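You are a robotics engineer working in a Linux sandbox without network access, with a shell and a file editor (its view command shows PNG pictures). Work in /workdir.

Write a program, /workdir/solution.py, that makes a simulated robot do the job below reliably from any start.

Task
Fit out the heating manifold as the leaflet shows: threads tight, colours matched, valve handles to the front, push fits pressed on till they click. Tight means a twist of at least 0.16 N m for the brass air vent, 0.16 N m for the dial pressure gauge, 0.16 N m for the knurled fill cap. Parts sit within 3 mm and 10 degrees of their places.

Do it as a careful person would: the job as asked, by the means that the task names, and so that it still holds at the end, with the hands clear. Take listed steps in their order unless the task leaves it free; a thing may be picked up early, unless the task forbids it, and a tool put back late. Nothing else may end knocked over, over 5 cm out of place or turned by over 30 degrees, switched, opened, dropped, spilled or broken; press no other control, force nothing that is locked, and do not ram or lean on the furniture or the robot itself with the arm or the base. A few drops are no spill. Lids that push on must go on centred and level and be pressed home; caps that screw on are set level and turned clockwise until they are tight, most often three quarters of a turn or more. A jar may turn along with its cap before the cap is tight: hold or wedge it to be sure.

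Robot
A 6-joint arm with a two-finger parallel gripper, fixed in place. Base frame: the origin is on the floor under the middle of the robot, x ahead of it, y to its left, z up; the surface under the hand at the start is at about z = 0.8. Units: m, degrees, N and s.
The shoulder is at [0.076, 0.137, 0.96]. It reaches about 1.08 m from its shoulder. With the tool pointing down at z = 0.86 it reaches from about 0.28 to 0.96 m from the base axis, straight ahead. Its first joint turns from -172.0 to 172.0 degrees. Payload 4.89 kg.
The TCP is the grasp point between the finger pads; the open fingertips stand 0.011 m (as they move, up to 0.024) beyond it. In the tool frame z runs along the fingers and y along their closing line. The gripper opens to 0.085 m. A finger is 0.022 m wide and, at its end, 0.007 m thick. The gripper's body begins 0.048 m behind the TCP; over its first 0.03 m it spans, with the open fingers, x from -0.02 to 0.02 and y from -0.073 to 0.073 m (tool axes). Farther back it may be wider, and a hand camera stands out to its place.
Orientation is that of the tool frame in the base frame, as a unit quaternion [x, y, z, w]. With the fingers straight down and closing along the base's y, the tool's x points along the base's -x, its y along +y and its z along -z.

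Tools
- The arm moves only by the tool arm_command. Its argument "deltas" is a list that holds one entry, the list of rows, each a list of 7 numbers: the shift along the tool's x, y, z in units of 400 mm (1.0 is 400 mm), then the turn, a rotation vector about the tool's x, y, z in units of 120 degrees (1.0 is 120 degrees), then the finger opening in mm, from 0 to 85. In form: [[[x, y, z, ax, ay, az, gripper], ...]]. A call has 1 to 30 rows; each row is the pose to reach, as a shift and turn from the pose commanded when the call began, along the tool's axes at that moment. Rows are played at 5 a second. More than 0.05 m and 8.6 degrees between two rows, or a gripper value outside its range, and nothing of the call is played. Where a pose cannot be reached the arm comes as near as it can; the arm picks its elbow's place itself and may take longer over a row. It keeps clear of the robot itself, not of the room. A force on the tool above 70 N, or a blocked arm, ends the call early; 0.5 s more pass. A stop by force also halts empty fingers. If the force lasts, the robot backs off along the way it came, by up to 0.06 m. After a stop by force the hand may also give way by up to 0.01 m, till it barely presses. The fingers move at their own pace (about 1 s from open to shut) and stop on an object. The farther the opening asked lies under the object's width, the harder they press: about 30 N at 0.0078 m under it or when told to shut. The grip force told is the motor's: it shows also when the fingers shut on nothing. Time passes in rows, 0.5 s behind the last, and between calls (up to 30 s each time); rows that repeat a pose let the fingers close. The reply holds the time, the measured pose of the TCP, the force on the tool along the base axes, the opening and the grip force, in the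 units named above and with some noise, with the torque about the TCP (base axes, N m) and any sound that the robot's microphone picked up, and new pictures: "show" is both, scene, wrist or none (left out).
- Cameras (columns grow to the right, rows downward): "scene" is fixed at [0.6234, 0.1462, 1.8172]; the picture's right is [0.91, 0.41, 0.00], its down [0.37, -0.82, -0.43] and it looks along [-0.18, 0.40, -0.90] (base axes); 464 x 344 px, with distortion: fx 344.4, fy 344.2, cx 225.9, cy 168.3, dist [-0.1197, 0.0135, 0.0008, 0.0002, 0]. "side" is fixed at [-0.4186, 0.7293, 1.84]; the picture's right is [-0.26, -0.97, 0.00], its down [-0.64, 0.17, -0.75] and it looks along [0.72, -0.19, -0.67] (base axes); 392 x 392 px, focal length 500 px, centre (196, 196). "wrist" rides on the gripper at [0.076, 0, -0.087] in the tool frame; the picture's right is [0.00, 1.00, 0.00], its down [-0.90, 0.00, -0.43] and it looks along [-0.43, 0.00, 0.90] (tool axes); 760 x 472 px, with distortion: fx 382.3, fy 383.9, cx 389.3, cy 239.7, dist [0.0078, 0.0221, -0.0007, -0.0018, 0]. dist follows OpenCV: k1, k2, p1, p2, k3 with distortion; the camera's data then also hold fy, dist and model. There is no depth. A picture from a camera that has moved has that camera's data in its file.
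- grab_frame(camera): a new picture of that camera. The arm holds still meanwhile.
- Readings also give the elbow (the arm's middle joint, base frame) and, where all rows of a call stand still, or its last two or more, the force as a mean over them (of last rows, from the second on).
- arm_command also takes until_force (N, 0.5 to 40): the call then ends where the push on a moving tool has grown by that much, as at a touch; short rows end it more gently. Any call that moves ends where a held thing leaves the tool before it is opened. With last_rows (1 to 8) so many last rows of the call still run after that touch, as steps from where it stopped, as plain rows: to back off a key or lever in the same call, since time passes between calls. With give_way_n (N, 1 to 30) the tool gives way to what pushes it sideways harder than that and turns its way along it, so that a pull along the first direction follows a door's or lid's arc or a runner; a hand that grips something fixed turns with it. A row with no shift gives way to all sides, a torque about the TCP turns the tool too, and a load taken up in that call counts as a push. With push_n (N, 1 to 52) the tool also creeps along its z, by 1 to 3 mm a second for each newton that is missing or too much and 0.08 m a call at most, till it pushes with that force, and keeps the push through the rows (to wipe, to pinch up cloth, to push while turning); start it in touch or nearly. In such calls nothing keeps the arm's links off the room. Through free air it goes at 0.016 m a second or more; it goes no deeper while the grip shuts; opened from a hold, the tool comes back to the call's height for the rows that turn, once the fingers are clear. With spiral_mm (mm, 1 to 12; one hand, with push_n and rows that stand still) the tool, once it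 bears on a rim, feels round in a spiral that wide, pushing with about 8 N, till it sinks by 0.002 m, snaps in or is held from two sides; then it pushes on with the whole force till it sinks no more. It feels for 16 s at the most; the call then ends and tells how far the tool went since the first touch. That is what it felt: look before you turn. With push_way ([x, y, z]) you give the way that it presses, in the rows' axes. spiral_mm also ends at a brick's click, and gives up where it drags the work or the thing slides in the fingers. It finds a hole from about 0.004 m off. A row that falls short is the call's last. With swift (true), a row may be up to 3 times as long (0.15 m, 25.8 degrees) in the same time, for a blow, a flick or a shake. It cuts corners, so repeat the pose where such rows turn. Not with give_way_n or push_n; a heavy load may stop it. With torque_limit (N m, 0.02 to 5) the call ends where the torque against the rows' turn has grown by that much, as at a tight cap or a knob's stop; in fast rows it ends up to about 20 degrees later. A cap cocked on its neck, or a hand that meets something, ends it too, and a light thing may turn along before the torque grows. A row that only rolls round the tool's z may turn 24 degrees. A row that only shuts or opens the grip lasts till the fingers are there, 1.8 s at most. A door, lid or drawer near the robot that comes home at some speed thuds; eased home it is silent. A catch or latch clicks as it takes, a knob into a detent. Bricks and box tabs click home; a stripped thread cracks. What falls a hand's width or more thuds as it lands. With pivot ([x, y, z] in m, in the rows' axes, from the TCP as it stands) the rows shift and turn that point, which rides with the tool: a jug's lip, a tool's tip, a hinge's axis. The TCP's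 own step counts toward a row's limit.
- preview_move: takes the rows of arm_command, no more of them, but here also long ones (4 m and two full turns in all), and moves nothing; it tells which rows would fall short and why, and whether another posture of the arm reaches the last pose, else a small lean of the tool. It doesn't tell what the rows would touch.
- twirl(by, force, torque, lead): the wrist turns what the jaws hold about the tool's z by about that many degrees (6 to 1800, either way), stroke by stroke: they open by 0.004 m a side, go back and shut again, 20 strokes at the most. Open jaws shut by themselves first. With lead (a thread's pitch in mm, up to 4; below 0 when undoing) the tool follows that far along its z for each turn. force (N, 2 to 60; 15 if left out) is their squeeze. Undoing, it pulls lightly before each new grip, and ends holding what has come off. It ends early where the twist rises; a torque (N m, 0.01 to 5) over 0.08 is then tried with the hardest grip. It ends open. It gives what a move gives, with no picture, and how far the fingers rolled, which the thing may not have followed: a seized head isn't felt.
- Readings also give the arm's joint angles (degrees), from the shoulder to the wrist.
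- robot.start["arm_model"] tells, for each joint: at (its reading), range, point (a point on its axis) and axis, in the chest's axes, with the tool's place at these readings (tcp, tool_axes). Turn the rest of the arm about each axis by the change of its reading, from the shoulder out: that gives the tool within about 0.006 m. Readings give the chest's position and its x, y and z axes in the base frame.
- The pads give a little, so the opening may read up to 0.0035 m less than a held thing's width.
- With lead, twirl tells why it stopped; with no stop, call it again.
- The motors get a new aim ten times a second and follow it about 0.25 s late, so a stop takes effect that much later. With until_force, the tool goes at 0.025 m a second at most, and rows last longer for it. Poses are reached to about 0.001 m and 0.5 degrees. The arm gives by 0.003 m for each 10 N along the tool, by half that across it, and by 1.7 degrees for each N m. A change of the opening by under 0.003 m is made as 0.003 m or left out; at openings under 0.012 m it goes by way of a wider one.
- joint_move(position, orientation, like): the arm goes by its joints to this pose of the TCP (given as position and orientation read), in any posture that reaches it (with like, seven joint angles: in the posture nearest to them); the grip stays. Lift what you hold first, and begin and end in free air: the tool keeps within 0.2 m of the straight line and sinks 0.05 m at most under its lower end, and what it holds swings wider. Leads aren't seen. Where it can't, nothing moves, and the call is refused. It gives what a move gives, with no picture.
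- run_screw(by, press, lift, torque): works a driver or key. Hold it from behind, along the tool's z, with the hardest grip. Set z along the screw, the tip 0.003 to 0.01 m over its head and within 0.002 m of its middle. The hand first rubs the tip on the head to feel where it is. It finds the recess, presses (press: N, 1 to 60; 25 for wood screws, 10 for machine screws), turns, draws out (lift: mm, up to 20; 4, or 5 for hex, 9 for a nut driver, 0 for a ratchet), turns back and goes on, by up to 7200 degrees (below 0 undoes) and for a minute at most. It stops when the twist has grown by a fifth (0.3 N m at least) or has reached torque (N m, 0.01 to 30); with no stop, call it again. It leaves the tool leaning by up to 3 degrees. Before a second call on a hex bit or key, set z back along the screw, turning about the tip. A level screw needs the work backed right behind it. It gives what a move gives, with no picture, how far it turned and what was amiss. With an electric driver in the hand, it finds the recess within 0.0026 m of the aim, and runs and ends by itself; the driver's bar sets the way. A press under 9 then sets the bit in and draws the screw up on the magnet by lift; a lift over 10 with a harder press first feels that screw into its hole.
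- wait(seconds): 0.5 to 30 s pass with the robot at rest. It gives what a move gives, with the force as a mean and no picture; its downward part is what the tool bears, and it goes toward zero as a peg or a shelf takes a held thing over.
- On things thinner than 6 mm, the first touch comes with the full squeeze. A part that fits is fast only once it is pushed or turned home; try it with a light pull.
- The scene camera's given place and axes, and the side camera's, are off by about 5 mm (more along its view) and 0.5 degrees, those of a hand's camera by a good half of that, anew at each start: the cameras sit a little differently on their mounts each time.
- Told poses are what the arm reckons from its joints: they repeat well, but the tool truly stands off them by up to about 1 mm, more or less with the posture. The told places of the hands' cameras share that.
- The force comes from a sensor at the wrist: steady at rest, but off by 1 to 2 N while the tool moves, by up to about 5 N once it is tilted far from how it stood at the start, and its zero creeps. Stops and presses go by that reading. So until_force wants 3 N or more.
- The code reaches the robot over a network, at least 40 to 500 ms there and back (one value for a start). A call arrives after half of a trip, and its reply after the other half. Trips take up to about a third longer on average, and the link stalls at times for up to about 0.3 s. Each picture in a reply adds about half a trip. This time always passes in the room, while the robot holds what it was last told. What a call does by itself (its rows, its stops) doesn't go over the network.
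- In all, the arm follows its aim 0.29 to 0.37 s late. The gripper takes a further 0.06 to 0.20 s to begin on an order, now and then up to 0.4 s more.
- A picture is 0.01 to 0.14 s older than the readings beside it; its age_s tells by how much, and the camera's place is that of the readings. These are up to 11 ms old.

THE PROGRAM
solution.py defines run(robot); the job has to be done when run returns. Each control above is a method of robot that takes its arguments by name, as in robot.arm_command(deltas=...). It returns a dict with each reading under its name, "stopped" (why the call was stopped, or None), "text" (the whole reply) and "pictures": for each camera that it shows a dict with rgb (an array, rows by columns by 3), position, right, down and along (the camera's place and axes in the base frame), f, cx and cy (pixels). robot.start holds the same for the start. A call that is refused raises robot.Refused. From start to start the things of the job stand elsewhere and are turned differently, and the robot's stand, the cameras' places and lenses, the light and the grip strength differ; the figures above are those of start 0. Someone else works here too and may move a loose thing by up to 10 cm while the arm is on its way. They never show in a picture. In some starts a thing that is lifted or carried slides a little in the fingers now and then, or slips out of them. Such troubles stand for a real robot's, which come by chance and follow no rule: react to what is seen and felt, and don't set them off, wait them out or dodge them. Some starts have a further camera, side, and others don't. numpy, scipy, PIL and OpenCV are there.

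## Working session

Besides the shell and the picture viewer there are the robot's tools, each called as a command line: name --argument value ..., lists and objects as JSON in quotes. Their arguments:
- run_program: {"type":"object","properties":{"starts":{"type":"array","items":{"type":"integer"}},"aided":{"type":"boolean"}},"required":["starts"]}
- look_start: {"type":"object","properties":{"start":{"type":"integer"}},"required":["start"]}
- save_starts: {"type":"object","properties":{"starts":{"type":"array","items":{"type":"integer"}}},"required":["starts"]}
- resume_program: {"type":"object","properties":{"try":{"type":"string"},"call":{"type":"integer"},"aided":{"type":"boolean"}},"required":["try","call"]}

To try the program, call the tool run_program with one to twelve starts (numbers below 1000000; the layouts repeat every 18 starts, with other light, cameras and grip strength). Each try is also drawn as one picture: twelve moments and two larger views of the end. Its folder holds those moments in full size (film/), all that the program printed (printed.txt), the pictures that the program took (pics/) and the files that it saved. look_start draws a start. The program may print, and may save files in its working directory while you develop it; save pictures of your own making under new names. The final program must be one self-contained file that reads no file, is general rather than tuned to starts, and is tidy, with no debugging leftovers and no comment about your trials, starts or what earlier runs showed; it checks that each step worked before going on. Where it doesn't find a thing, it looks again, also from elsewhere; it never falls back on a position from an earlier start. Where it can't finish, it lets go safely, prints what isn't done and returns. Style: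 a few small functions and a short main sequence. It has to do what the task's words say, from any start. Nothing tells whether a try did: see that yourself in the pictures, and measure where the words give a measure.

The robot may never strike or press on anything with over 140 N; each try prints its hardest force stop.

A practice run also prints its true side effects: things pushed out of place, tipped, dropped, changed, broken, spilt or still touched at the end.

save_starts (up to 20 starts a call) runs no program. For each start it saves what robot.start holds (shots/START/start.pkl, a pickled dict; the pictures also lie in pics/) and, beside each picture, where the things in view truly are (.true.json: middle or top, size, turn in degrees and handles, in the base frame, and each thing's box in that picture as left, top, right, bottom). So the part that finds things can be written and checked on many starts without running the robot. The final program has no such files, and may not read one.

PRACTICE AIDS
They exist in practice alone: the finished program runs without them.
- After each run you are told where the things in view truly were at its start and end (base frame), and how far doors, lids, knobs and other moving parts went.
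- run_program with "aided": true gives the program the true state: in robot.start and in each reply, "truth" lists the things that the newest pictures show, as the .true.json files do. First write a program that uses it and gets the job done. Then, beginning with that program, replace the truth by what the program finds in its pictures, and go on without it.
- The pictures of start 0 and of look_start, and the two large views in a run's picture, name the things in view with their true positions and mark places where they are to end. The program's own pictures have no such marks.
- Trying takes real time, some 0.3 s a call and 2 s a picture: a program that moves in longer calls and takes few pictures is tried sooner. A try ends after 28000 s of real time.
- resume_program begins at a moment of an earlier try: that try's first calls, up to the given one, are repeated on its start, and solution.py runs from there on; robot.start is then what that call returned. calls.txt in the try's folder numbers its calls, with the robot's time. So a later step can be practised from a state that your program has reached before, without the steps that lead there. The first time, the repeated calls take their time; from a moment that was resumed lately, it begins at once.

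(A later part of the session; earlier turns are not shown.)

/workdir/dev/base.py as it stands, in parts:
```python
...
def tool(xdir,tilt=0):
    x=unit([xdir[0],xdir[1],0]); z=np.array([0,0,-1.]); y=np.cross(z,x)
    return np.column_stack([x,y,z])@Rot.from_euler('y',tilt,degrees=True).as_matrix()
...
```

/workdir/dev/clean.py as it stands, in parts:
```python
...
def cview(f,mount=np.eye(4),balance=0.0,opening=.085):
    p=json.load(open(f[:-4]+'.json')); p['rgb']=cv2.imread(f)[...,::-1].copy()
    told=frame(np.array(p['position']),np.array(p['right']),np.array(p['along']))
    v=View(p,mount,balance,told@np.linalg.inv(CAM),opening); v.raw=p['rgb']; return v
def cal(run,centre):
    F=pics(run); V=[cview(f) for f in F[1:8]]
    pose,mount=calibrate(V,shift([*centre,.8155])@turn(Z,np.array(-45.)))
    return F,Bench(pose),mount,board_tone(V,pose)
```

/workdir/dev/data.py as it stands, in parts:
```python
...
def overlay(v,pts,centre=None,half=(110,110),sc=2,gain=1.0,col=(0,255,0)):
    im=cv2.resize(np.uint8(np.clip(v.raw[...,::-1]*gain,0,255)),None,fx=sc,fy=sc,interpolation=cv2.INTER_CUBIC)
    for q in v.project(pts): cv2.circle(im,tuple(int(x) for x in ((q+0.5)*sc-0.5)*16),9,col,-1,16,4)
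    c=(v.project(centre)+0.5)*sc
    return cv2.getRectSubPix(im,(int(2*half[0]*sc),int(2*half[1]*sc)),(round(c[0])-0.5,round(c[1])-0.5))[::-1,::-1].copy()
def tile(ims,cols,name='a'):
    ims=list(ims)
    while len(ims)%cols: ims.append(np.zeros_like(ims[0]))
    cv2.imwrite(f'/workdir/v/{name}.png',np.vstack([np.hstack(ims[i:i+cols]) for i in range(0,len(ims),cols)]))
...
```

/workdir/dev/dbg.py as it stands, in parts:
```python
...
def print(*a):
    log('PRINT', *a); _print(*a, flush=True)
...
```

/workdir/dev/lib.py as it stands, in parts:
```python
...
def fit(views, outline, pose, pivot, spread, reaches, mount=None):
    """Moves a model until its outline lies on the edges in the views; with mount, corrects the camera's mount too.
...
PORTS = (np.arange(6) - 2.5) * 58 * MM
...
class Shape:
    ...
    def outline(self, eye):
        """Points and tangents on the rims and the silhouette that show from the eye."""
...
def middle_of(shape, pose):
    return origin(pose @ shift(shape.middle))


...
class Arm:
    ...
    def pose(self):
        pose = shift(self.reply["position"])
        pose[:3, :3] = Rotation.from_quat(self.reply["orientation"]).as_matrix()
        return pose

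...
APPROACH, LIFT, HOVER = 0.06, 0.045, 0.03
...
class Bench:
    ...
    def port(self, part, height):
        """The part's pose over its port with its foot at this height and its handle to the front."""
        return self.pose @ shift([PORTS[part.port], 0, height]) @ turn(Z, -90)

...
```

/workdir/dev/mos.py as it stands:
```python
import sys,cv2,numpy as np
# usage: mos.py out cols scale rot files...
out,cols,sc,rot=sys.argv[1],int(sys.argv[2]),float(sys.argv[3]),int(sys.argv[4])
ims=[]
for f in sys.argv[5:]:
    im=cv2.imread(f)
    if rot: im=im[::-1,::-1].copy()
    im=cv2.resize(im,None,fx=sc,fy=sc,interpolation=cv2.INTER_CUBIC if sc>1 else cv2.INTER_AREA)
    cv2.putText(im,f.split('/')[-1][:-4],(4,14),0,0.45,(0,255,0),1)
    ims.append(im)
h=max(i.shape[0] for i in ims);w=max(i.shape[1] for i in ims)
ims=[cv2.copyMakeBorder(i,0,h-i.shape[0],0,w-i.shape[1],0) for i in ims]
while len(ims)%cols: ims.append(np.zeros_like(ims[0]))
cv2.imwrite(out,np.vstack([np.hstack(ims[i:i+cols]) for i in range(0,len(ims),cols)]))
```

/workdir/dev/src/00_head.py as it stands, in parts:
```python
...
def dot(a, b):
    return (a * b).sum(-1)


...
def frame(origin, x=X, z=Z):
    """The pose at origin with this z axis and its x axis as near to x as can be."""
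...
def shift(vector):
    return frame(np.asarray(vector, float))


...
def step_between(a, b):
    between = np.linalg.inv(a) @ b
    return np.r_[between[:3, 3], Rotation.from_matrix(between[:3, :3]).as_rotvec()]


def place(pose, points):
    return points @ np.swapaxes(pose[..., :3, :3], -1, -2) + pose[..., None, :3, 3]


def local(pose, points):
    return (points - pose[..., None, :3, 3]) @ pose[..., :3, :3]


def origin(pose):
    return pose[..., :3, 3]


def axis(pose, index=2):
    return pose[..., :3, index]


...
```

```bash
cd /workdir; ls runs/020_start139/pics | grep wrist.png | sed -n 110,140p | tr '\n' ' '; echo; wc -l runs/020_start139/calls.txt; grep -n -v arm_command runs/020_start139/calls.txt; cat dev/clean.py; cat dev/dbg.py; cat dev/drop.py; cat dev/build.sh
```

```text
1137_wrist.png 1139_wrist.png 1141_wrist.png 1143_wrist.png 1145_wrist.png 1147_wrist.png 1149_wrist.png 114_wrist.png 1151_wrist.png 1153_wrist.png 1155_wrist.png 1157_wrist.png 1159_wrist.png 1161_wrist.png 1163_wrist.png 1166_wrist.png 1168_wrist.png 1170_wrist.png 1172_wrist.png 1174_wrist.png 1176_wrist.png 1178_wrist.png 1180_wrist.png 1182_wrist.png 1184_wrist.png 1186_wrist.png 1188_wrist.png 1190_wrist.png 1192_wrist.png 1194_wrist.png 1196_wrist.png 
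1689 runs/020_start139/calls.txt
221:221 622.0 s twirl
222:222 683.9 s twirl
249:249 801.5 s twirl
250:250 866.7 s twirl
275:275 978.2 s twirl
276:276 1016.4 s twirl
from data import *
def pics(run): return sorted(glob.glob('/workdir/runs/'+run+'/pics/*_wrist.png'),key=lambda f:int(os.path.basename(f).split('_')[0]))
CAM=frame(CAMERA_AT,Y,CAMERA_ALONG)
def cview(f,mount=np.eye(4),balance=0.0,opening=.085):
    p=json.load(open(f[:-4]+'.json')); p['rgb']=cv2.imread(f)[...,::-1].copy()
    told=frame(np.array(p['position']),np.array(p['right']),np.array(p['along']))
    v=View(p,mount,balance,told@np.linalg.inv(CAM),opening); v.raw=p['rgb']; return v
def cal(run,centre):
    F=pics(run); V=[cview(f) for f in F[1:8]]
    pose,mount=calibrate(V,shift([*centre,.8155])@turn(Z,np.array(-45.)))
    return F,Bench(pose),mount,board_tone(V,pose)


# ======== development logging (not part of the solution)
import pickle, time as _time, traceback
np.set_printoptions(precision=1, suppress=True, linewidth=200)
META, STACK, LOG, G = [], [], open('log.txt', 'w'), {}
_print = print
def log(*a):
    _print('%6.1f' % (G['arm'].reply['time'] if 'arm' in G else 0), *a, file=LOG, flush=True)
def print(*a):
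    log('PRINT', *a); _print(*a, flush=True)
def brief(r):
    d = {k[:7]: r[k] for k in ('stopped', 'heard', 'force', 'gripper_width', 'fingers rolled', 'strokes', 'the tool went since the first touch') if r.get(k) is not None}
    if 'stopped' in d: d['stopped'] = d['stopped'].split('; the commanded')[0].replace('the force on the tool changed by as much as was asked', 'F').replace('stopped in ', '')
    return ' '.join('%s=%s' % kv for kv in d.items())
_init, _look, _note, _rows = Arm.__init__, Arm.look, Arm.note, Arm.rows
def init(self, robot):
    _init(self, robot); G['arm'] = self; G['n'] = 0; G['cpu'] = _time.process_time()
def look(self):
    v = _look(self)
    META.append(dict(tag=STACK[-1] if STACK else '', part=G.get('part'), tool=v.tool, opening=v.opening, truth=self.reply.get('truth'), time=self.reply['time'], mount=self.mount, balance=self.balance, call=G['n'],
                     bench=G['bench'].pose if 'bench' in G else None, pos=np.array(self.reply['pictures']['wrist']['position'])))
    pickle.dump(META, open('meta.pkl', 'wb'))
    return v
def rows(self, steps, **o):
    G['opt'] = o
    return _rows(self, steps, **o)
def note(self, reply):
    G['n'] += 1; r = _note(self, reply); o = G.pop('opt', {'twirl': 1})
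    if (o and 'show' not in o) or r['stopped'] or r.get('heard'):
        at = self.pose if self.held is None else self.pose @ self.held
        log('    #%d' % G['n'], {k: v for k, v in o.items() if k != 'push_way'}, 'tcp' if self.held is None else 'foot', local(G['bench'].pose, origin(at)[None])[0] * 1e3 if 'bench' in G else '', 'roll %.0f' % self.joints[-1], brief(r))
    return r
Arm.__init__, Arm.look, Arm.note, Arm.rows = init, look, note, rows
def show(part, pose):
    if pose is None: return 'None'
    b = G['bench'].pose; m = middle_of(part.shape, pose)
    s = 'mid %s axis %s' % (local(b, m[None])[0] * 1e3, np.round(axis(pose) @ b[:3, :3], 2).tolist())
    c = origin(pose @ shift(part.shape.middle + (0.006 * X if part.shape.handle is not None else 0)))
    T = [t for t in (G['arm'].reply.get('truth') or (META[-1]['truth'] if META else None) or []) if 'size' in t and abs(t['size'][2] - part.shape.length) < 0.0015]
    if T:
        t = min(T, key=lambda t: norm(c - t['centre'])); s += ' | off truth %s tilt %.0f/%s yaw %s' % ((c - t['centre']) @ b[:3, :3] * 1e3, angle(axis(pose), Z), t['tilt'], t['yaw'])
    return s
def wrap(name):
    f = globals()[name]
    def g(*a, **k):
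        part = next((x for x in a if isinstance(x, Part)), None)
        for x in a:
            if isinstance(x, Bench): G['bench'] = x
        if part: G['part'] = part.name
        STACK.append(name); log('#%d' % G['n'], name, part.name if part else '', 'cpu %.0f' % (_time.process_time() - G['cpu']))
        before = G['arm'].held
        try: r = f(*a, **k)
        finally: STACK.pop()
        arm = G['arm']
        if name == 'survey':
            pickle.dump((G['bench'].pose, G['bench'].clutter, [(p.name, p.pose) for p in G['bench'].parts]), open('survey%d.pkl' % G['n'], 'wb'))
            for p in G['bench'].parts:
                if not p.in_port: log('     ', p.name, show(p, p.pose))
        if name == 'inspect': log('     ', show(part, part.pose))
        if name == 'plan':
            g_, goal, port = r[0], r[1], r[2]
            log('      lean %.0f tip at %s to_port %s tool axis at goal %s' % (angle(axis(g_), -Z), origin(g_ @ shift(0.024 * Z)) * 1e3, port, np.round(axis(goal @ g_) @ G['bench'].pose[:3, :3], 2).tolist()))
        if name == 'pick': log('      width %.1f grip %.0f' % (arm.width * 1e3, arm.reply['grasp_force']))
        if name == 'check_hold':
            log('      change', step_between(before, arm.held) * np.repeat([1e3, 57.3], 3), 'width %.1f' % (arm.width * 1e3)); log('      before', show(part, arm.pose @ before)); log('      after ', show(part, arm.pose @ arm.held))
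        return r
    globals()[name] = g
for _n in 'find_manifold survey inspect plan pick check_hold let_go lay_down set_in screw_tight press_home verify free_hand set_straight'.split(): wrap(_n)
_settle = settle
def settle(views, shape, guesses, *a):
    r = _settle(views, shape, guesses, *a)
    if STACK and STACK[-1] != 'survey': log('      settle', len(views), len(guesses), '%.2f' % r[0])
    if STACK and STACK[-1] == 'verify':
        part = next(p for p in G['bench'].parts if p.name == G['part'])
        log('      VERIFY', part.name, '%.2f' % r[0], step_between(G['bench'].port(part, part.seat) @ shift(shape.middle), r[1] @ shift(shape.middle)) * np.repeat([1e3, 57.3], 3), show(part, r[1]).split('|')[-1])
    return r
_search = search
def search(views, bench, shape, count, hints):
    ranked, last = bench.ranked, []
    def spy(shape, fits):
        last[:] = ranked(shape, fits); return last
    bench.ranked = spy
    try: return _search(views, bench, shape, count, hints)
    finally:
        del bench.ranked
        log('      search', next(p.name for p in bench.parts if p.shape is shape), [(round(float(q), 2), np.int32(local(bench.pose, middle_of(shape, p)[None])[0, :2] * 1e3).tolist()) for q, p in last[:count + 2]])
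_run = run
def run(robot):
    try: _run(robot)
    except Exception: print(traceback.format_exc()[-900:])

# ======== practice only: let parts fall on their way, to try the recovery
_rng = np.random.default_rng()
DROPS = [_rng.choice(['red tail', 'blue tail', 'yellow tail', 'cap on the red tail', 'cap on the blue tail'])] + [_rng.choice(['air vent', 'pressure gauge', 'fill cap', 'blue valve', 'none', 'none'])]
_follow = Arm.follow
def follow(self, poses, **o):
    if self.held is not None and STACK == ['set_in'] and G.get('part') in DROPS and len(poses) > 3:
        DROPS.remove(G['part']); k = int(_rng.integers(1, len(poses)))
        _follow(self, poses[:k]); was = self.opening
        log('FORCED DROP', G['part'], local(G['bench'].pose, origin(self.pose @ self.held)[None])[0] * 1e3)
        self.grip(was + 0.022); self.grip(was); self.hold(3)
        return False
    return _follow(self, poses, **o)
Arm.follow = follow
#!/bin/bash
# build.sh [extra file]: concatenates src into solution.py (and lib.py for offline tests)
cd /workdir; cat dev/src/*.py > dev/lib.py; cat dev/src/*.py $1 > solution.py
```

```bash
cd /workdir/dev; cat > t40.py <<'E'
from clean import *
F,B,mount,bal=cal('020_start139',(.562,.563))
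for i in range(100,140):
    v=cview(F[i],mount,bal)
    print(i,os.path.basename(F[i])[:-10],np.int32(local(B.pose,origin(v.tool)[None])[0]*1e3),np.round(axis(v.tool)@B.pose[:3,:3],2))
E
OMP_NUM_THREADS=1 python3 -u t40.py; cat t38.py; cat data.py | head -70
```

```text
100 300 [115 -52 193] [-0.12  0.23 -0.97]
101 302 [ 57 -52 193] [ 0.12  0.22 -0.97]
102 304 [  93 -227   86] [ 0.    0.01 -1.  ]
103 306 [ 110 -226   85] [ 0. -0. -1.]
104 309 [ 101 -221   73] [-0. -0. -1.]
105 314 [145   0 125] [-0.  0. -1.]
106 328 [173 -52 182] [-0.12  0.23 -0.97]
107 330 [116 -52 183] [ 0.12  0.22 -0.97]
108 333 [-269   -4  115] [ 0.  0. -1.]
109 335 [-253   -4  115] [-0.  0. -1.]
110 338 [-261    0   99] [-0.  0. -1.]
111 343 [-86   1 151] [ 0.01 -0.01 -1.  ]
112 357 [-57 -52 204] [-0.13  0.23 -0.97]
113 359 [-116  -52  205] [ 0.13  0.23 -0.97]
114 361 [-269   64  116] [ 0. -0. -1.]
115 363 [-253   65  117] [ 0. -0. -1.]
116 366 [-262   70  100] [ 0. -0. -1.]
117 371 [-29   0 149] [-0.  0. -1.]
118 385 [  7 -47 205] [-0.15  0.21 -0.97]
119 387 [-65 -47 205] [ 0.16  0.21 -0.97]
120 389 [-239  -58   98] [-0.  0. -1.]
121 391 [-224  -58   98] [-0. -0. -1.]
122 393 [-207  -40   94] [-0.15 -0.08 -0.99]
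123 395 [-230  -93   89] [ 0.    0.34 -0.94]
124 397 [-253  -47   96] [ 0.13  0.01 -0.99]
125 400 [-219 -116   75] [-0.1   0.48 -0.87]
126 406 [ 10   2 174] [ 0.87  0.   -0.5 ]
127 421 [ 21  -6 193] [ 0. -0. -1.]
128 423 [ 37  -5 192] [-0.  0. -1.]
129 425 [ 54  11 190] [-0.15 -0.07 -0.99]
130 428 [ 29 -40 184] [-0.    0.34 -0.94]
131 430 [  5  12 189] [ 0.16 -0.07 -0.98]
132 434 [-452 -183  338] [-0.11 -0.11 -0.99]
133 436 [-382 -163  343] [-0.05 -0.17 -0.98]
134 438 [-309 -137  348] [ 0.   -0.24 -0.97]
135 440 [-189 -138  348] [ 0.   -0.24 -0.97]
136 442 [ -89 -139  347] [-0.01 -0.24 -0.97]
137 444 [  40 -139  348] [ 0.   -0.24 -0.97]
138 446 [ 130 -138  348] [ 0.   -0.24 -0.97]
139 448 [ 250 -139  347] [-0.   -0.24 -0.97]
from clean import *
np.set_printoptions(precision=2)
F,B,mount,bal=cal('020_start139',(.562,.563))
part=B.parts[5]; shape=part.shape
V=[cview(f,mount,bal) for f in F[127:132]]
guess=swung(shape,B.port(part,part.seat),turn(X,np.array(180)))
tile([overlay(v,place(guess,shape.outline(local(guess,origin(v.camera)[None])[0])[0]),middle_of(shape,guess),(70,80),1.6,1.2) for v in V],5)
for n in (2,5):
    W=best_views(V[:n],middle_of(shape,guess))
    for k in range(2):
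        q,p=measure(W,B,shape,guess); print(n,len(W),'%.2f'%q,step_between(guess,p)*np.repeat([1e3,57.3],3),'support %.2f'%fit(W,shape.outline,p,p,np.zeros(6),[2])[2])
for v in V: print('%.2f'%settle([v],shape,[guess])[0],'colour %.2f bare %.2f'%(colour_score([v],shape,guess),bare_share([v],shape,guess)))
from lib import *
import pickle,json,glob,os,time
def load(run,mount=None,balance=0.0):
    d='/workdir/runs/'+run
    meta=pickle.load(open(d+'/meta.pkl','rb'))
    F=sorted(glob.glob(d+'/pics/*_wrist.png'),key=lambda f:int(os.path.basename(f).split('_')[0]))[1:]
    out=[]
    for m,f in zip(meta,F):
        p=json.load(open(f[:-4]+'.json')); assert abs(np.array(p['position'])-m['pos']).max()<1e-3,(f,)
        p['rgb']=cv2.imread(f)[...,::-1].copy()
        v=View(p,m.get('mount',mount) if mount is None else mount,m.get('balance',balance) if mount is None else balance,m['tool'],m['opening']); v.tag=m['tag'].replace('find_manifold','cal'); v.file=f; v.meta=m; v.raw=p['rgb']; out.append(v)
    return out
RUNS=['007_start14']+['008_start%d'%i for i in (3,5,7,9,10,12,13,22)]+['012_start%d'%i for i in (36,38,39,28,34,31,32,42,41,53)]
def things(run): return pickle.load(open(f'/workdir/runs/{run}/things.pkl','rb'))
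def calibrated(run):
    bench,mount=pickle.load(open(f'/workdir/runs/{run}/cal.pkl','rb'))
    V=load(run,mount); b=board_tone([v for v in V if v.tag=='cal'],bench)
    for v in V: v.tones-=b
    return V,bench
def yaw(T): return np.degrees(np.arctan2(T[1,0],T[0,0]))
np.set_printoptions(precision=3,suppress=True,linewidth=200)
def overlay(v,pts,centre=None,half=(110,110),sc=2,gain=1.0,col=(0,255,0)):
    im=cv2.resize(np.uint8(np.clip(v.raw[...,::-1]*gain,0,255)),None,fx=sc,fy=sc,interpolation=cv2.INTER_CUBIC)
    for q in v.project(pts): cv2.circle(im,tuple(int(x) for x in ((q+0.5)*sc-0.5)*16),9,col,-1,16,4)
    c=(v.project(centre)+0.5)*sc
    return cv2.getRectSubPix(im,(int(2*half[0]*sc),int(2*half[1]*sc)),(round(c[0])-0.5,round(c[1])-0.5))[::-1,::-1].copy()
def tile(ims,cols,name='a'):
    ims=list(ims)
    while len(ims)%cols: ims.append(np.zeros_like(ims[0]))
    cv2.imwrite(f'/workdir/v/{name}.png',np.vstack([np.hstack(ims[i:i+cols]) for i in range(0,len(ims),cols)]))
class Plot:
    """two orthographic panels (x-y and y-z or x-z) in the manifold's frame"""
    def __init__(s,c,half,px=600,pairs=((0,1),(1,2))):
        s.c,s.k,s.px,s.pairs=np.array(c),px/2/half,px,pairs; s.ims=[np.full((px,px,3),255,np.uint8) for _ in pairs]
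        for im,(a,b) in zip(s.ims,pairs):
            for g in np.arange(-1,1,0.05):
                u=int(px/2+(g-s.c[a])*s.k); v=int(px/2-(g-s.c[b])*s.k)
                cv2.line(im,(u,0),(u,px),(225,225,225)); cv2.line(im,(0,v),(px,v),(225,225,225))
                cv2.putText(im,'%d'%round(g*1e3),(u,px-4),0,.35,(0,0,0)); cv2.putText(im,'%d'%round(g*1e3),(2,v),0,.35,(0,0,0))
    def add(s,P,col=None,R=None,panels=None):
        for k,(im,(a,b)) in enumerate(zip(s.ims,s.pairs)):
            if panels is not None and k not in panels: continue
            C=cv2.applyColorMap(np.uint8(np.clip((P[:,2:]+.02)/.25,0,1)*255),cv2.COLORMAP_JET)[:,0].tolist() if len(P) else []
            for i in np.argsort(P[:,2]):
                p=P[i]; c=col or C[i]
                cv2.circle(im,(int(s.px/2+(p[a]-s.c[a])*s.k),int(s.px/2-(p[b]-s.c[b])*s.k)),1 if R is None else int(R[i]*s.k),c,-1 if R is None else 1)
    def save(s,name='a'): tile(s.ims,len(s.ims),name)
def view_of(f,m):
    p=json.load(open(f[:-4]+'.json')); p['rgb']=cv2.imread(f)[...,::-1].copy()
    v=View(p,m['mount'],m['balance'],m['tool'],m['opening']); v.raw=p['rgb']; v.meta=m; v.file=f; return v
```

```bash
cd /workdir; awk 'NR>=268 && NR<=384 {printf "%s:%.1f(%.1f) ", $1,$2,$2-p} {p=$2}' runs/020_start139/calls.txt; echo; ls runs/020_start139/pics | grep -c wrist.png; cat runs/020_start139/pics/406_wrist.json; ls runs/020_start139/film
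```

```text
268:910.6(1.4) 269:912.7(2.1) 270:915.3(2.6) 271:917.2(1.9) 272:919.4(2.2) 273:922.0(2.6) 274:924.8(2.8) 275:978.2(53.4) 276:1016.4(38.2) 277:1018.2(1.8) 278:1021.4(3.2) 279:1023.5(2.1) 280:1024.9(1.4) 281:1027.8(2.9) 282:1029.2(1.4) 283:1033.1(3.9) 284:1034.4(1.3) 285:1038.6(4.2) 286:1039.9(1.3) 287:1044.0(4.1) 288:1045.7(1.7) 289:1047.1(1.4) 290:1051.5(4.4) 291:1053.4(1.9) 292:1055.8(2.4) 293:1059.0(3.2) 294:1060.3(1.3) 295:1062.7(2.4) 296:1065.3(2.6) 297:1067.6(2.3) 298:1069.9(2.3) 299:1072.2(2.3) 300:1074.1(1.9) 301:1075.9(1.8) 302:1078.0(2.1) 303:1082.7(4.7) 304:1084.4(1.7) 305:1086.2(1.8) 306:1088.9(2.7) 307:1090.3(1.4) 308:1093.2(2.9) 309:1094.5(1.3) 310:1097.3(2.8) 311:1098.6(1.3) 312:1102.8(4.2) 313:1104.1(1.3) 314:1108.0(3.9) 315:1111.5(3.5) 316:1112.8(1.3) 317:1117.3(4.5) 318:1119.4(2.1) 319:1121.7(2.3) 320:1125.2(3.5) 321:1126.4(1.2) 322:1128.4(2.0) 323:1131.2(2.8) 324:1133.5(2.3) 325:1135.8(2.3) 326:1138.2(2.4) 327:1140.2(2.0) 328:1142.1(1.9) 329:1144.2(2.1) 330:1148.8(4.6) 331:1150.6(1.8) 332:1153.9(3.3) 333:1156.6(2.7) 334:1157.8(1.2) 335:1161.5(3.7) 336:1162.8(1.3) 337:1165.6(2.8) 338:1166.9(1.3) 339:1171.3(4.4) 340:1172.6(1.3) 341:1176.7(4.1) 342:1178.1(1.4) 343:1182.9(4.8) 344:1184.2(1.3) 345:1189.0(4.8) 346:1190.3(1.3) 347:1194.9(4.6) 348:1199.7(4.8) 349:1201.1(1.4) 350:1205.5(4.4) 351:1208.1(2.6) 352:1210.9(2.8) 353:1217.1(6.2) 354:1218.4(1.3) 355:1220.2(1.8) 356:1223.1(2.9) 357:1225.5(2.4) 358:1228.3(2.8) 359:1230.2(1.9) 360:1233.7(3.5) 361:1235.8(2.1) 362:1240.8(5.0) 363:1242.8(2.0) 364:1247.2(4.4) 365:1249.3(2.1) 366:1251.4(2.1) 367:1257.1(5.7) 368:1259.7(2.6) 369:1261.0(1.3) 370:1265.2(4.2) 371:1266.5(1.3) 372:1274.0(7.5) 373:1275.3(1.3) 374:1280.1(4.8) 375:1281.5(1.4) 376:1286.2(4.7) 377:1287.6(1.4) 378:1299.8(12.2) 379:1304.4(4.6) 380:1307.1(2.7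) 381:1308.5(1.4) 382:1310.3(1.8) 383:1311.8(1.5) 384:1314.4(2.6) 
752
{"position": [0.5448, 0.5833, 1.1004], "right": [-0.705, -0.7092, -0.0021], "down": [-0.5817, 0.5801, -0.5702], "along": [0.4056, -0.4008, -0.8215], "f": 382.3, "cx": 389.3, "cy": 239.7, "fy": 383.9, "dist": [0.0078, 0.0221, -0.0007, -0.0018, 0], "model": "radial", "age_s": 0.105}00_0s.png
01_80s.png
02_133s.png
03_349s.png
04_537s.png
05_1089s.png
06_1344s.png
07_1841s.png
08_2263s.png
09_3106s.png
10_3624s.png
11_4096s.png
```

```bash
cd /workdir
cat > solution.py <<'E'
import numpy as np
def run(robot):
    print(robot.start['text'][:900])
    r=robot.arm_command(deltas=[[[0,0,0,0,0,0,16.4]]*3],show='both'); print(r['text'][:500])
    r=robot.arm_command(deltas=[[[0,0,0,0,0,0,35.4]]*2],show='wrist'); print(r['text'][:500])
    from scipy.spatial.transform import Rotation
    R=Rotation.from_quat(r['orientation']).as_matrix(); up=R.T@np.array([0,0,1.])/0.4
    r=robot.arm_command(deltas=[[[*(up*d).tolist(),0,0,0,35.4] for d in (0.0075,0.015)]],show='wrist'); print(r['text'][:500])
    r=robot.arm_command(deltas=[[[*(up*d).tolist(),0,0,0,35.4] for d in (0.0075,0.015)]],show='both'); print(r['text'][:500])
E
```

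```text
(no output)
```

resume_program --try "020_start139" --call 357

```text
start 139: the program ran to its end; ended at 1235 s after 4 calls; force stops 0; side effects: none; picture: runs/021_start139/film.png
truly, at the start (base frame, m): brass air vent middle [0.367, 0.627, 0.825], turned -42.0 degrees; dial pressure gauge middle [0.277, 0.687, 0.831], turned -90.0 degrees; knurled fill cap middle [0.477, 0.334, 0.808], turned 149.0 degrees; red push fit valve middle [0.372, 0.743, 0.839], turned -45.0 degrees; blue push fit valve middle [0.422, 0.793, 0.839], turned -45.0 degrees; yellow push fit valve middle [0.356, 0.693, 0.822], turned 143.0 degrees; red banded pipe tail middle [0.781, 0.421, 0.854], turned -45.0 degrees; blue banded pipe tail middle [0.703, 0.343, 0.854], turned -45.0 degrees; yellow banded pipe tail middle [0.742, 0.382, 0.854], turned -45.0 degrees; white push fit cap middle [0.384, 0.453, 0.813], turned -125.0 degrees; white push fit cap middle [0.554, 0.255, 0.813], turned -96.0 degrees; white push fit cap middle [0.651, 0.311, 0.822], turned 132.0 degrees; oak moulding middle [0.785, 0.163, 0.84], turned -45.0 degrees
truly, at the end (base frame, m): brass air vent middle [0.46, 0.665, 0.903], turned -130.0 degrees; dial pressure gauge middle [0.624, 0.501, 0.891], turned -19.0 degrees; knurled fill cap middle [0.665, 0.46, 0.881], turned 60.0 degrees; red push fit valve middle [0.496, 0.62, 0.903], turned -45.0 degrees; blue push fit valve middle [0.538, 0.579, 0.903], turned -44.0 degrees; yellow push fit valve middle [0.594, 0.526, 0.912], turned 138.0 degrees; red banded pipe tail middle [0.781, 0.421, 0.854], turned -45.0 degrees; blue banded pipe tail middle [0.704, 0.343, 0.854], turned -45.0 degrees; yellow banded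 pipe tail middle [0.742, 0.382, 0.854], turned -45.0 degrees; white push fit cap middle [0.384, 0.453, 0.813], turned -125.0 degrees; white push fit cap middle [0.554, 0.255, 0.813], turned -96.0 degrees; white push fit cap middle [0.651, 0.311, 0.822], turned 132.0 degrees; heating manifold middle [0.562, 0.563, 0.851], turned -45.0 degrees; manifold kit board middle [0.537, 0.538, 0.819], turned -45.0 degrees; manifold leaflet middle [0.746, 0.702, 0.933], turned -45.0 degrees; arbor press ram middle [0.923, 0.456, 0.99], slid to -0.0 (shut 0.0, open 0.04)
truly, parts that move: drill driver chuck turns from 0 (shut) to 360 (open) degrees: -0 at the start, -0 to -0 on the way, -0 at the end; arbor press ram slides from 0 (shut) to 40 (open) mm: -0 at the start, -0 to -0 on the way, -0 at the end; drill driver direction switch slides from 0 (shut) to 8 (open) mm: 0 at the start, 0 to 0 on the way, 0 at the end; drill driver battery release button slides from 0 (shut) to 4 (open) mm: -0 at the start, -0 to -0 on the way, -0 at the end; arbor press lever turns from 0 (shut) to 100 (open) degrees: -0 at the start, -0 to -0 on the way, -0 at the end; glue gun switch turns from -8 (shut) to 8 (open) degrees: -8 at the start, -8 to -8 on the way, -8 at the end; smoke detector test button slides from 0 (shut) to 4 (open) mm: -0 at the start, -0 to -0 on the way, -0 at the end; glue gun trigger slides from 0 (shut) to 12 (open) mm: -0 at the start, -0 to -0 on the way, -0 at the end
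time: 1225.5
position: [0.5705, 0.5554, 0.9614]
orientation: [0.8, -0.331, 0.462, 0.194]
force: [0.5, 1.0, 6.5]
mean force: [0.42, 0.96, 6.54]
wrist_torque: [-0.42, -0.07, -0.19]
gripper_width: 0.0248
grasp_force: 35.6
joint angles: [53.0, 48.2, 0.0, 62.3, 96.5, 149.1, -74.1]
elbow: [0.2448, 0.2569, 1.2431]
joints allow a turn about the tool's z of: [250.0, -100.0]
chest position: [-0.0001, -0.0001, 0.96]
chest axes: [[1.0, 0.0, 0.0001], [0.0, 1.0, 0.0002], [-0.0001, -0.0002, 1.0]]
time: 1227.3
position: [0.5705, 0.5554, 0.9614]
orientation: [0.8, -0.331, 0.462, 0.194]
force: [0.6, 1.1, 6.4]
mean force: [0.59, 0.97, 6.54]
wrist_torque: [-0.42, -0.07, -0.19]
gripper_width: 0.0248
grasp_force: 36.2
joint angles: [53.0, 48.2, 0.0, 62.3, 96.5, 149.1, -74.1]
elbow: [0.2448, 0.2569, 1.2431]
joints allow a turn about the tool's z of: [250.0, -100.0]
chest position: [-0.0001, -0.0001, 0.96]
chest axes: [[1.0, 0.0, 0.0001], [0.0, 1.0, 0.0002], [-0.0001, -0.0002, 1.0]]
time: 1230.4
position: [0.5705, 0.5555, 0.9614]
orientation: [0.8, -0.331, 0.462, 0.194]
force: [0.6, 1.9, -0.4]
mean force: [0.68, 1.97, -0.32]
wrist_torque: [-0.25, -0.02, -0.18]
gripper_width: 0.0352
grasp_force: 0.1
joint angles: [53.0, 48.2, 0.0, 62.3, 96.5, 149.1, -74.1]
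elbow: [0.2448, 0.2569, 1.2431]
joints allow a turn about the tool's z of: [250.0, -100.0]
chest position: [0.0, 0.0, 0.96]
chest axes: [[1.0, 0.0, 0.0], [0.0, 1.0, 0.0], [0.0, 0.0, 1.0]]
time: 1232.4
position: [0.5704, 0.5553, 0.9734]
orientation: [0.8, -0.331, 0.462, 0.194]
force: [0.9, 1.7, -1.5]
wrist_torque: [-0.35, -0.09, -0.19]
gripper_width: 0.0352
grasp_force: 0.1
joint angles: [53.0, 47.5, 0.0, 61.7, 95.3, 149.1, -74.1]
elbow: [0.243, 0.255, 1.2469]
joints allow a turn about the tool's z of: [250.0, -100.0]
chest position: [0.0, 0.0, 0.96]
chest axes: [[1.0, 0.0, 0.0], [0.0, 1.0, 0.0], [0.0, 0.0, 1.0]]
time: 1234.2
position: [0.5707, 0.5551, 0.9875]
orientation: [0.8, -0.331, 0.462, 0.194]
force: [1.0, 1.4, -1.3]
wrist_torque: [-0.3, -0.07, -0.18]
gripper_width: 0.0352
grasp_force: 0.1
joint angles: [53.0, 46.9, 0.0, 60.7, 93.6, 149.1, -74.1]
elbow: [0.2409, 0.2519, 1.251]
joints allow a turn about the tool's z of: [250.0, -100.0]
chest position: [0.0, 0.0, 0.96]
chest axes: [[1.0, 0.0, 0.0], [0.0, 1.0, 0.0], [0.0, 0.0, 1.0]]
```

```bash
cd /workdir; cp dev/final_v1.py solution.py; ls runs/021_start139/pics | tail -14; cd runs/021_start139/pics; python3 /workdir/dev/mos.py /workdir/v/a.png 2 0.8 1 ../../020_start139/pics/406_wrist.png $(ls -t *_wrist.png | head -4 | sort -n) 2>&1 | tail -2
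```

```text
411_scene.json
411_scene.png
411_wrist.json
411_wrist.png
412_wrist.json
412_wrist.png
413_wrist.json
413_wrist.png
414_scene.json
414_scene.png
414_wrist.json
414_wrist.png
```

View /workdir/v/a.png

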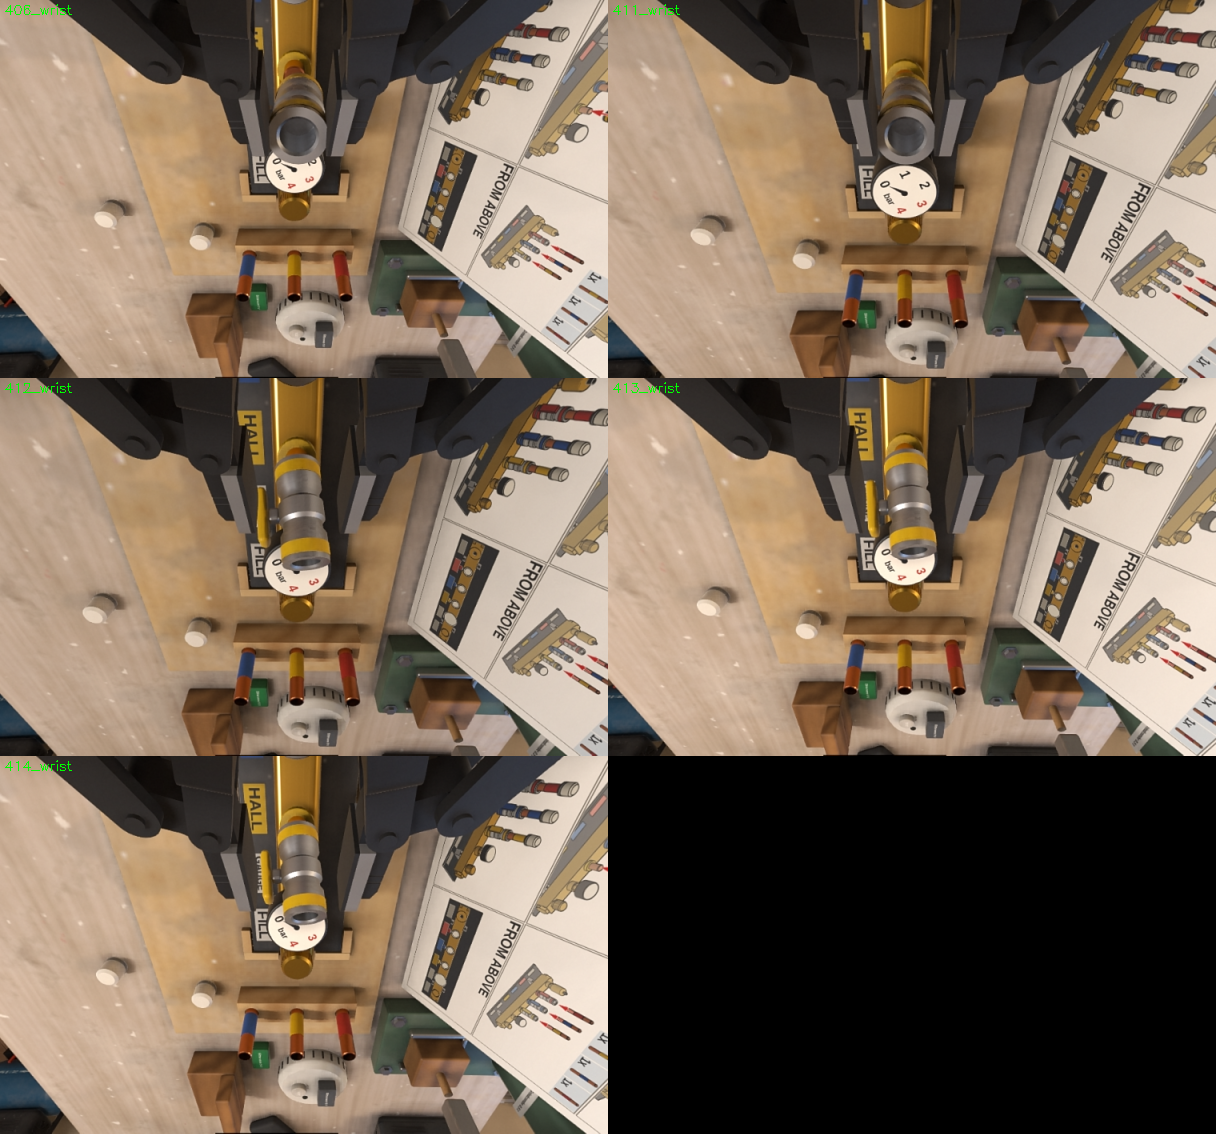

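```bash
cd /workdir/dev; cat > t41.py <<'E'
from clean import *
np.set_printoptions(precision=2)
F,B,mount,bal=cal('020_start139',(.562,.563))
part=B.parts[5]; shape=part.shape
view=cview(F[126],mount,bal,.0248)
pose=B.port(part,part.entry+HOVER); tool=view.tool
tips=origin(tool@shift(.015*Z))
gripped = origin(pose) + axis(pose) * np.clip(dot(tips - origin(pose), axis(pose)), *shape.hold)
pivot, fits = frame(gripped, np.cross(axis(tool, 1), axis(pose)), axis(pose)), []
ims=[]
for slide in np.arange(0, 0.021, 0.002):
    fitted, _, support = fit([view], shape.whole.outline, shift(-slide * Z) @ pose, pivot,[0.001, 0.0005, 0.002, 0.01, 0.04, 0], [5, 3, 2, 2])
    print('%.3f %.2f %.2f'%(slide,support,support-5*slide),step_between(pose,fitted)*np.repeat([1e3,57.3],3))
    if round(slide*1e3) in (0,6,10,14): ims.append(overlay(view,place(fitted,shape.outline(local(fitted,origin(view.camera)[None])[0])[0]),middle_of(shape,pose),(60,80),2.5,1.2))
tile(ims,4)
T=shift([0.5705, 0.5554, 0.9614]); T[:3,:3]=Rotation.from_quat([0.8, -0.331, 0.462, 0.194]).as_matrix()
print(local(B.pose,origin(T@np.linalg.inv(tool)@pose)[None])*1e3, PORTS[3])
E
OMP_NUM_THREADS=1 python3 -u t41.py
```

```text
0.000 0.18 0.18 [-0.03  0.35 -0.19  0.38 -0.07  0.  ]
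0.002 0.17 0.16 [-0.36 -0.1  -1.75 -0.31  0.09  0.  ]
0.004 0.17 0.15 [ 0.28 -0.56 -4.14 -0.39 -0.21  0.  ]
0.006 0.19 0.16 [ 0.34  0.05 -6.01  0.13 -0.16  0.  ]
0.008 0.17 0.13 [ 0.12  0.76 -8.17  0.63 -0.1   0.  ]
0.010 0.13 0.08 [ 0.07 -0.55 -9.88 -0.38 -0.06  0.  ]
0.012 0.14 0.08 [  0.12  -0.19 -11.6   -0.2   -0.09   0.  ]
0.014 0.15 0.08 [  0.16   0.35 -14.29   0.3   -0.08   0.  ]
0.016 0.10 0.02 [  0.09   0.85 -16.33   0.74  -0.04   0.  ]
0.018 0.16 0.07 [ -0.76   0.91 -18.29   0.67   0.35   0.  ]
0.020 0.13 0.03 [ -0.77  -0.19 -20.15  -0.12   0.36   0.  ]
[[28.75 -2.44 76.08]] 0.029
```

View /workdir/v/a.png

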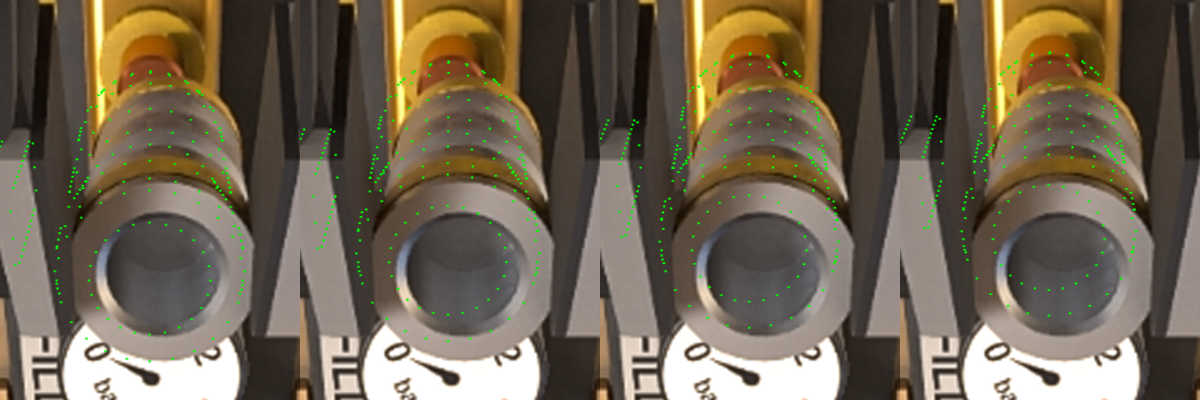

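```bash
cd /workdir/dev; cat > t41.py <<'E'
from clean import *
np.set_printoptions(precision=2)
F,B,mount,bal=cal('020_start139',(.562,.563))
part=B.parts[5]; shape=part.shape
ims=[]
for f,h in ((F[126],part.entry+HOVER),('/workdir/runs/021_start139/pics/411_wrist.png',part.entry)):
    view=cview(f,mount,bal,.0248); tool=view.tool
    pose=B.port(part,h); pose=shift(axis(tool,1)*dot(origin(tool)-origin(pose),axis(tool,1)))@pose
    print('tool',local(B.pose,origin(tool)[None])*1e3)
    tips=origin(tool@shift(.015*Z))
    gripped = origin(pose) + axis(pose) * np.clip(dot(tips - origin(pose), axis(pose)), *shape.hold)
    pivot, fits = frame(gripped, np.cross(axis(tool, 1), axis(pose)), axis(pose)), []
    for slide in np.arange(-.004, 0.021, 0.002):
        fitted, _, support = fit([view], shape.whole.outline, shift(-slide * Z) @ pose, pivot,[0.001, 0.0005, 0.002, 0.01, 0.04, 0], [5, 3, 2, 2])
        print('%.3f %.2f %.2f'%(slide,support,support-5*slide),step_between(pose,fitted)*np.repeat([1e3,57.3],3),'foot',local(B.pose,origin(fitted)[None])[0]*1e3)
        fits.append((support,fitted))
    fitted=max(fits,key=lambda r:r[0])[1]
    for p in (pose,fitted): ims.append(overlay(view,place(p,shape.outline(local(p,origin(view.camera)[None])[0])[0]),middle_of(shape,pose),(60,80),2.5,1.2))
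tile(ims,4)
E
OMP_NUM_THREADS=1 python3 -u t41.py
```

```text
tool [[ 10.92   2.11 174.75]]
-0.004 0.31 0.33 [-0.35 -0.07  4.24 -0.03  0.13  0.  ] foot [ 28.93   2.63 110.24]
-0.002 0.48 0.49 [-0.35  0.83  1.74  1.82  0.13 -0.  ] foot [ 29.83   2.62 107.74]
0.000 0.53 0.53 [-0.27  1.17  0.43  1.99  0.13  0.  ] foot [ 30.17   2.54 106.43]
0.002 0.39 0.38 [-0.52  0.29 -2.19  0.47  0.31  0.  ] foot [ 29.28   2.79 103.81]
0.004 0.39 0.37 [-0.2   0.72 -4.11  0.4   0.1   0.  ] foot [ 29.72   2.47 101.89]
0.006 0.28 0.25 [-0.34 -1.39 -5.52 -1.21  0.24  0.  ] foot [ 27.61   2.61 100.49]
0.008 0.33 0.29 [-0.1  -0.84 -7.58 -0.75  0.17  0.  ] foot [28.16  2.37 98.43]
0.010 0.29 0.24 [-0.36 -0.35 -9.27 -0.56  0.23  0.  ] foot [28.65  2.63 96.74]
0.012 0.34 0.28 [ -0.21   0.3  -12.05   0.69   0.11  -0.  ] foot [29.29  2.48 93.96]
0.014 0.32 0.25 [ -0.17   0.01 -13.57   0.01   0.08  -0.  ] foot [29.    2.44 92.44]
0.016 0.25 0.17 [ -0.22  -0.12 -15.91  -0.12   0.07  -0.  ] foot [28.88  2.49 90.1 ]
0.018 0.24 0.15 [ -0.25   0.28 -17.96   0.31   0.08  -0.  ] foot [29.28  2.52 88.04]
0.020 0.26 0.16 [ -0.09  -0.15 -20.42   0.06  -0.04  -0.  ] foot [28.84  2.36 85.59]
tool [[ 11.52   1.05 145.31]]
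-0.004 0.52 0.54 [-0.26  0.53  3.2   1.32  0.11  0.  ] foot [29.54  1.   79.19]
-0.002 0.52 0.53 [-0.4   0.78  2.37  1.28  0.27  0.  ] foot [29.79  1.15 78.37]
0.000 0.40 0.40 [-0.48 -0.24  0.62 -0.28  0.33  0.  ] foot [28.76  1.22 76.62]
0.002 0.48 0.47 [-0.43  0.5  -2.08  0.27  0.3   0.  ] foot [29.51  1.18 73.92]
0.004 0.39 0.37 [-0.32 -1.21 -4.15 -1.26  0.32  0.  ] foot [27.79  1.06 71.85]
0.006 0.41 0.38 [-0.43 -0.72 -5.81 -0.58  0.42  0.  ] foot [28.29  1.17 70.18]
0.008 0.37 0.33 [-0.49 -0.49 -7.01 -0.58  0.42  0.  ] foot [28.52  1.24 68.99]
0.010 0.34 0.29 [-0.41 -0.27 -9.59  0.13  0.16  0.  ] foot [28.73  1.15 66.4 ]
0.012 0.32 0.26 [ -0.13  -0.48 -11.7   -0.53   0.06   0.  ] foot [28.52  0.87 64.3 ]
0.014 0.36 0.29 [ -0.11  -1.87 -13.42  -1.42  -0.06   0.  ] foot [27.13  0.85 62.57]
0.016 0.39 0.31 [ -0.11  -1.67 -15.45  -1.26   0.07  -0.  ] foot [27.33  0.85 60.54]
0.018 0.39 0.30 [  0.32  -0.65 -18.44  -0.44  -0.29   0.  ] foot [28.35  0.43 57.56]
0.020 0.40 0.30 [  0.36  -0.4  -19.41  -0.48  -0.37   0.  ] foot [28.6   0.38 56.58]
```

View /workdir/v/a.png

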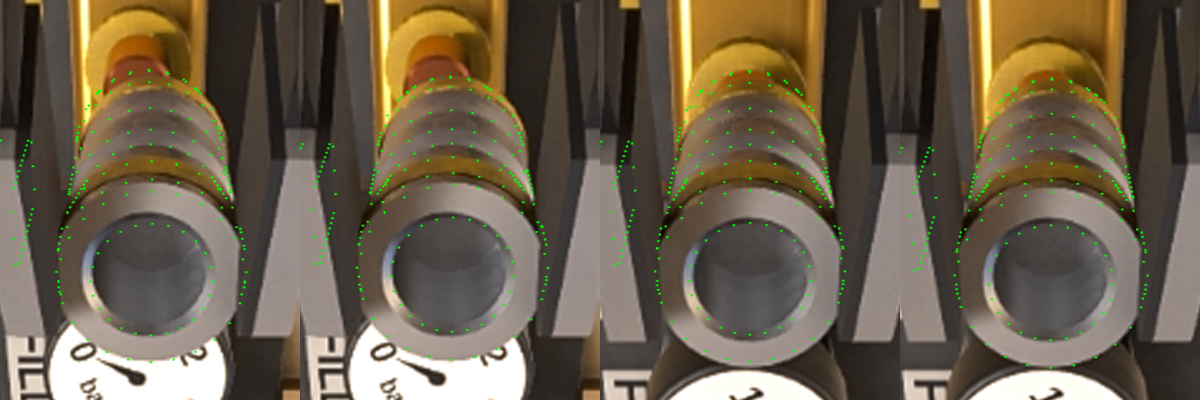

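```bash
cd /workdir; cat > solution.py <<'E'
def run(robot):
    print(robot.start['text'][:130])
E
grep -h "spiral" runs/01[4-8]*/log.txt | sed 's/.*stopped=//' | sed 's/[0-9.-]\+/N/g' | cut -c1-170 | sort | uniq -c | sort -rn | head -20
```

```text
     51 row N: it sank and bears again, or is held from two sides force=[N, N, N] gripper=N the too=[N, N, N]
      3 N     #N {'push_n': N, 'spiral_mm': N} foot [N  N N] roll N force=[N, N, N] gripper=N the too=[N, N, N]
      2  N     #N {'push_n': N, 'spiral_mm': N} foot [N    N   N] roll N force=[N, N, N] gripper=N the too=[N, N, N]
      1 row N: it sank and bears again, or is held from two sides heard=snap force=[N, N, N] gripper=N the too=[N, N, N]
      1 N     #N {'push_n': N, 'spiral_mm': N} foot [N   N N] roll N force=[N, N, N] gripper=N the too=[N, N, N]
      1 N     #N {'push_n': N, 'spiral_mm': N} foot [N   N  N] roll N force=[N, N, N] gripper=N the too=[N, N, N]
      1 N     #N {'push_n': N, 'spiral_mm': N} foot [ N   N N] roll N force=[N, N, N] gripper=N the too=[N, N, N]
      1  N     #N {'push_n': N, 'spiral_mm': N} foot [N  N N ] roll N force=[N, N, N] gripper=N the too=[N, N, N]
      1  N     #N {'push_n': N, 'spiral_mm': N} foot [N   N   N] roll N force=[N, N, N] gripper=N the too=[N, N, N]
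```

resume_program --try "020_start139" --call 355

```text
start 139: the program ran to its end; ended at 1220 s after 0 calls; force stops 0; side effects: mf valve yellow is still touched; picture: runs/022_start139/film.png
truly, at the start (base frame, m): brass air vent middle [0.367, 0.627, 0.825], turned -42.0 degrees; dial pressure gauge middle [0.277, 0.687, 0.831], turned -90.0 degrees; knurled fill cap middle [0.477, 0.334, 0.808], turned 149.0 degrees; red push fit valve middle [0.372, 0.743, 0.839], turned -45.0 degrees; blue push fit valve middle [0.422, 0.793, 0.839], turned -45.0 degrees; yellow push fit valve middle [0.356, 0.693, 0.822], turned 143.0 degrees; red banded pipe tail middle [0.781, 0.421, 0.854], turned -45.0 degrees; blue banded pipe tail middle [0.703, 0.343, 0.854], turned -45.0 degrees; yellow banded pipe tail middle [0.742, 0.382, 0.854], turned -45.0 degrees; white push fit cap middle [0.384, 0.453, 0.813], turned -125.0 degrees; white push fit cap middle [0.554, 0.255, 0.813], turned -96.0 degrees; white push fit cap middle [0.651, 0.311, 0.822], turned 132.0 degrees; oak moulding middle [0.785, 0.163, 0.84], turned -45.0 degrees
truly, at the end (base frame, m): brass air vent middle [0.46, 0.665, 0.903], turned -130.0 degrees; dial pressure gauge middle [0.624, 0.501, 0.891], turned -19.0 degrees; knurled fill cap middle [0.665, 0.46, 0.881], turned 60.0 degrees; red push fit valve middle [0.496, 0.62, 0.903], turned -45.0 degrees; blue push fit valve middle [0.538, 0.579, 0.903], turned -44.0 degrees; yellow push fit valve middle [0.58, 0.537, 0.935], turned 138.0 degrees; red banded pipe tail middle [0.781, 0.421, 0.854], turned -45.0 degrees; blue banded pipe tail middle [0.704, 0.343, 0.854], turned -45.0 degrees; yellow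 banded pipe tail middle [0.742, 0.382, 0.854], turned -45.0 degrees; white push fit cap middle [0.384, 0.453, 0.813], turned -125.0 degrees; white push fit cap middle [0.554, 0.255, 0.813], turned -96.0 degrees; white push fit cap middle [0.651, 0.311, 0.822], turned 132.0 degrees; heating manifold middle [0.562, 0.563, 0.851], turned -45.0 degrees; manifold kit board middle [0.537, 0.538, 0.819], turned -45.0 degrees; manifold leaflet middle [0.746, 0.702, 0.933], turned -45.0 degrees; arbor press ram middle [0.923, 0.456, 0.99], slid to -0.0 (shut 0.0, open 0.04)
truly, parts that move: drill driver chuck turns from 0 (shut) to 360 (open) degrees: -0 at the start, -0 to -0 on the way, -0 at the end; arbor press ram slides from 0 (shut) to 40 (open) mm: -0 at the start, -0 to -0 on the way, -0 at the end; drill driver direction switch slides from 0 (shut) to 8 (open) mm: 0 at the start, 0 to 0 on the way, 0 at the end; drill driver battery release button slides from 0 (shut) to 4 (open) mm: -0 at the start, -0 to -0 on the way, -0 at the end; arbor press lever turns from 0 (shut) to 100 (open) degrees: -0 at the start, -0 to -0 on the way, -0 at the end; glue gun switch turns from -8 (shut) to 8 (open) degrees: -8 at the start, -8 to -8 on the way, -8 at the end; smoke detector test button slides from 0 (shut) to 4 (open) mm: -0 at the start, -0 to -0 on the way, -0 at the end; glue gun trigger slides from 0 (shut) to 12 (open) mm: -0 at the start, -0 to -0 on the way, -0 at the end
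time: 1220.2
position: [0.5697, 0.5554, 0.9739]
orientation: [0.8, -0.329, 0.462, 0.194]
force: [1.0, 2.0, -1.3]
wrist_torque: [-0
```

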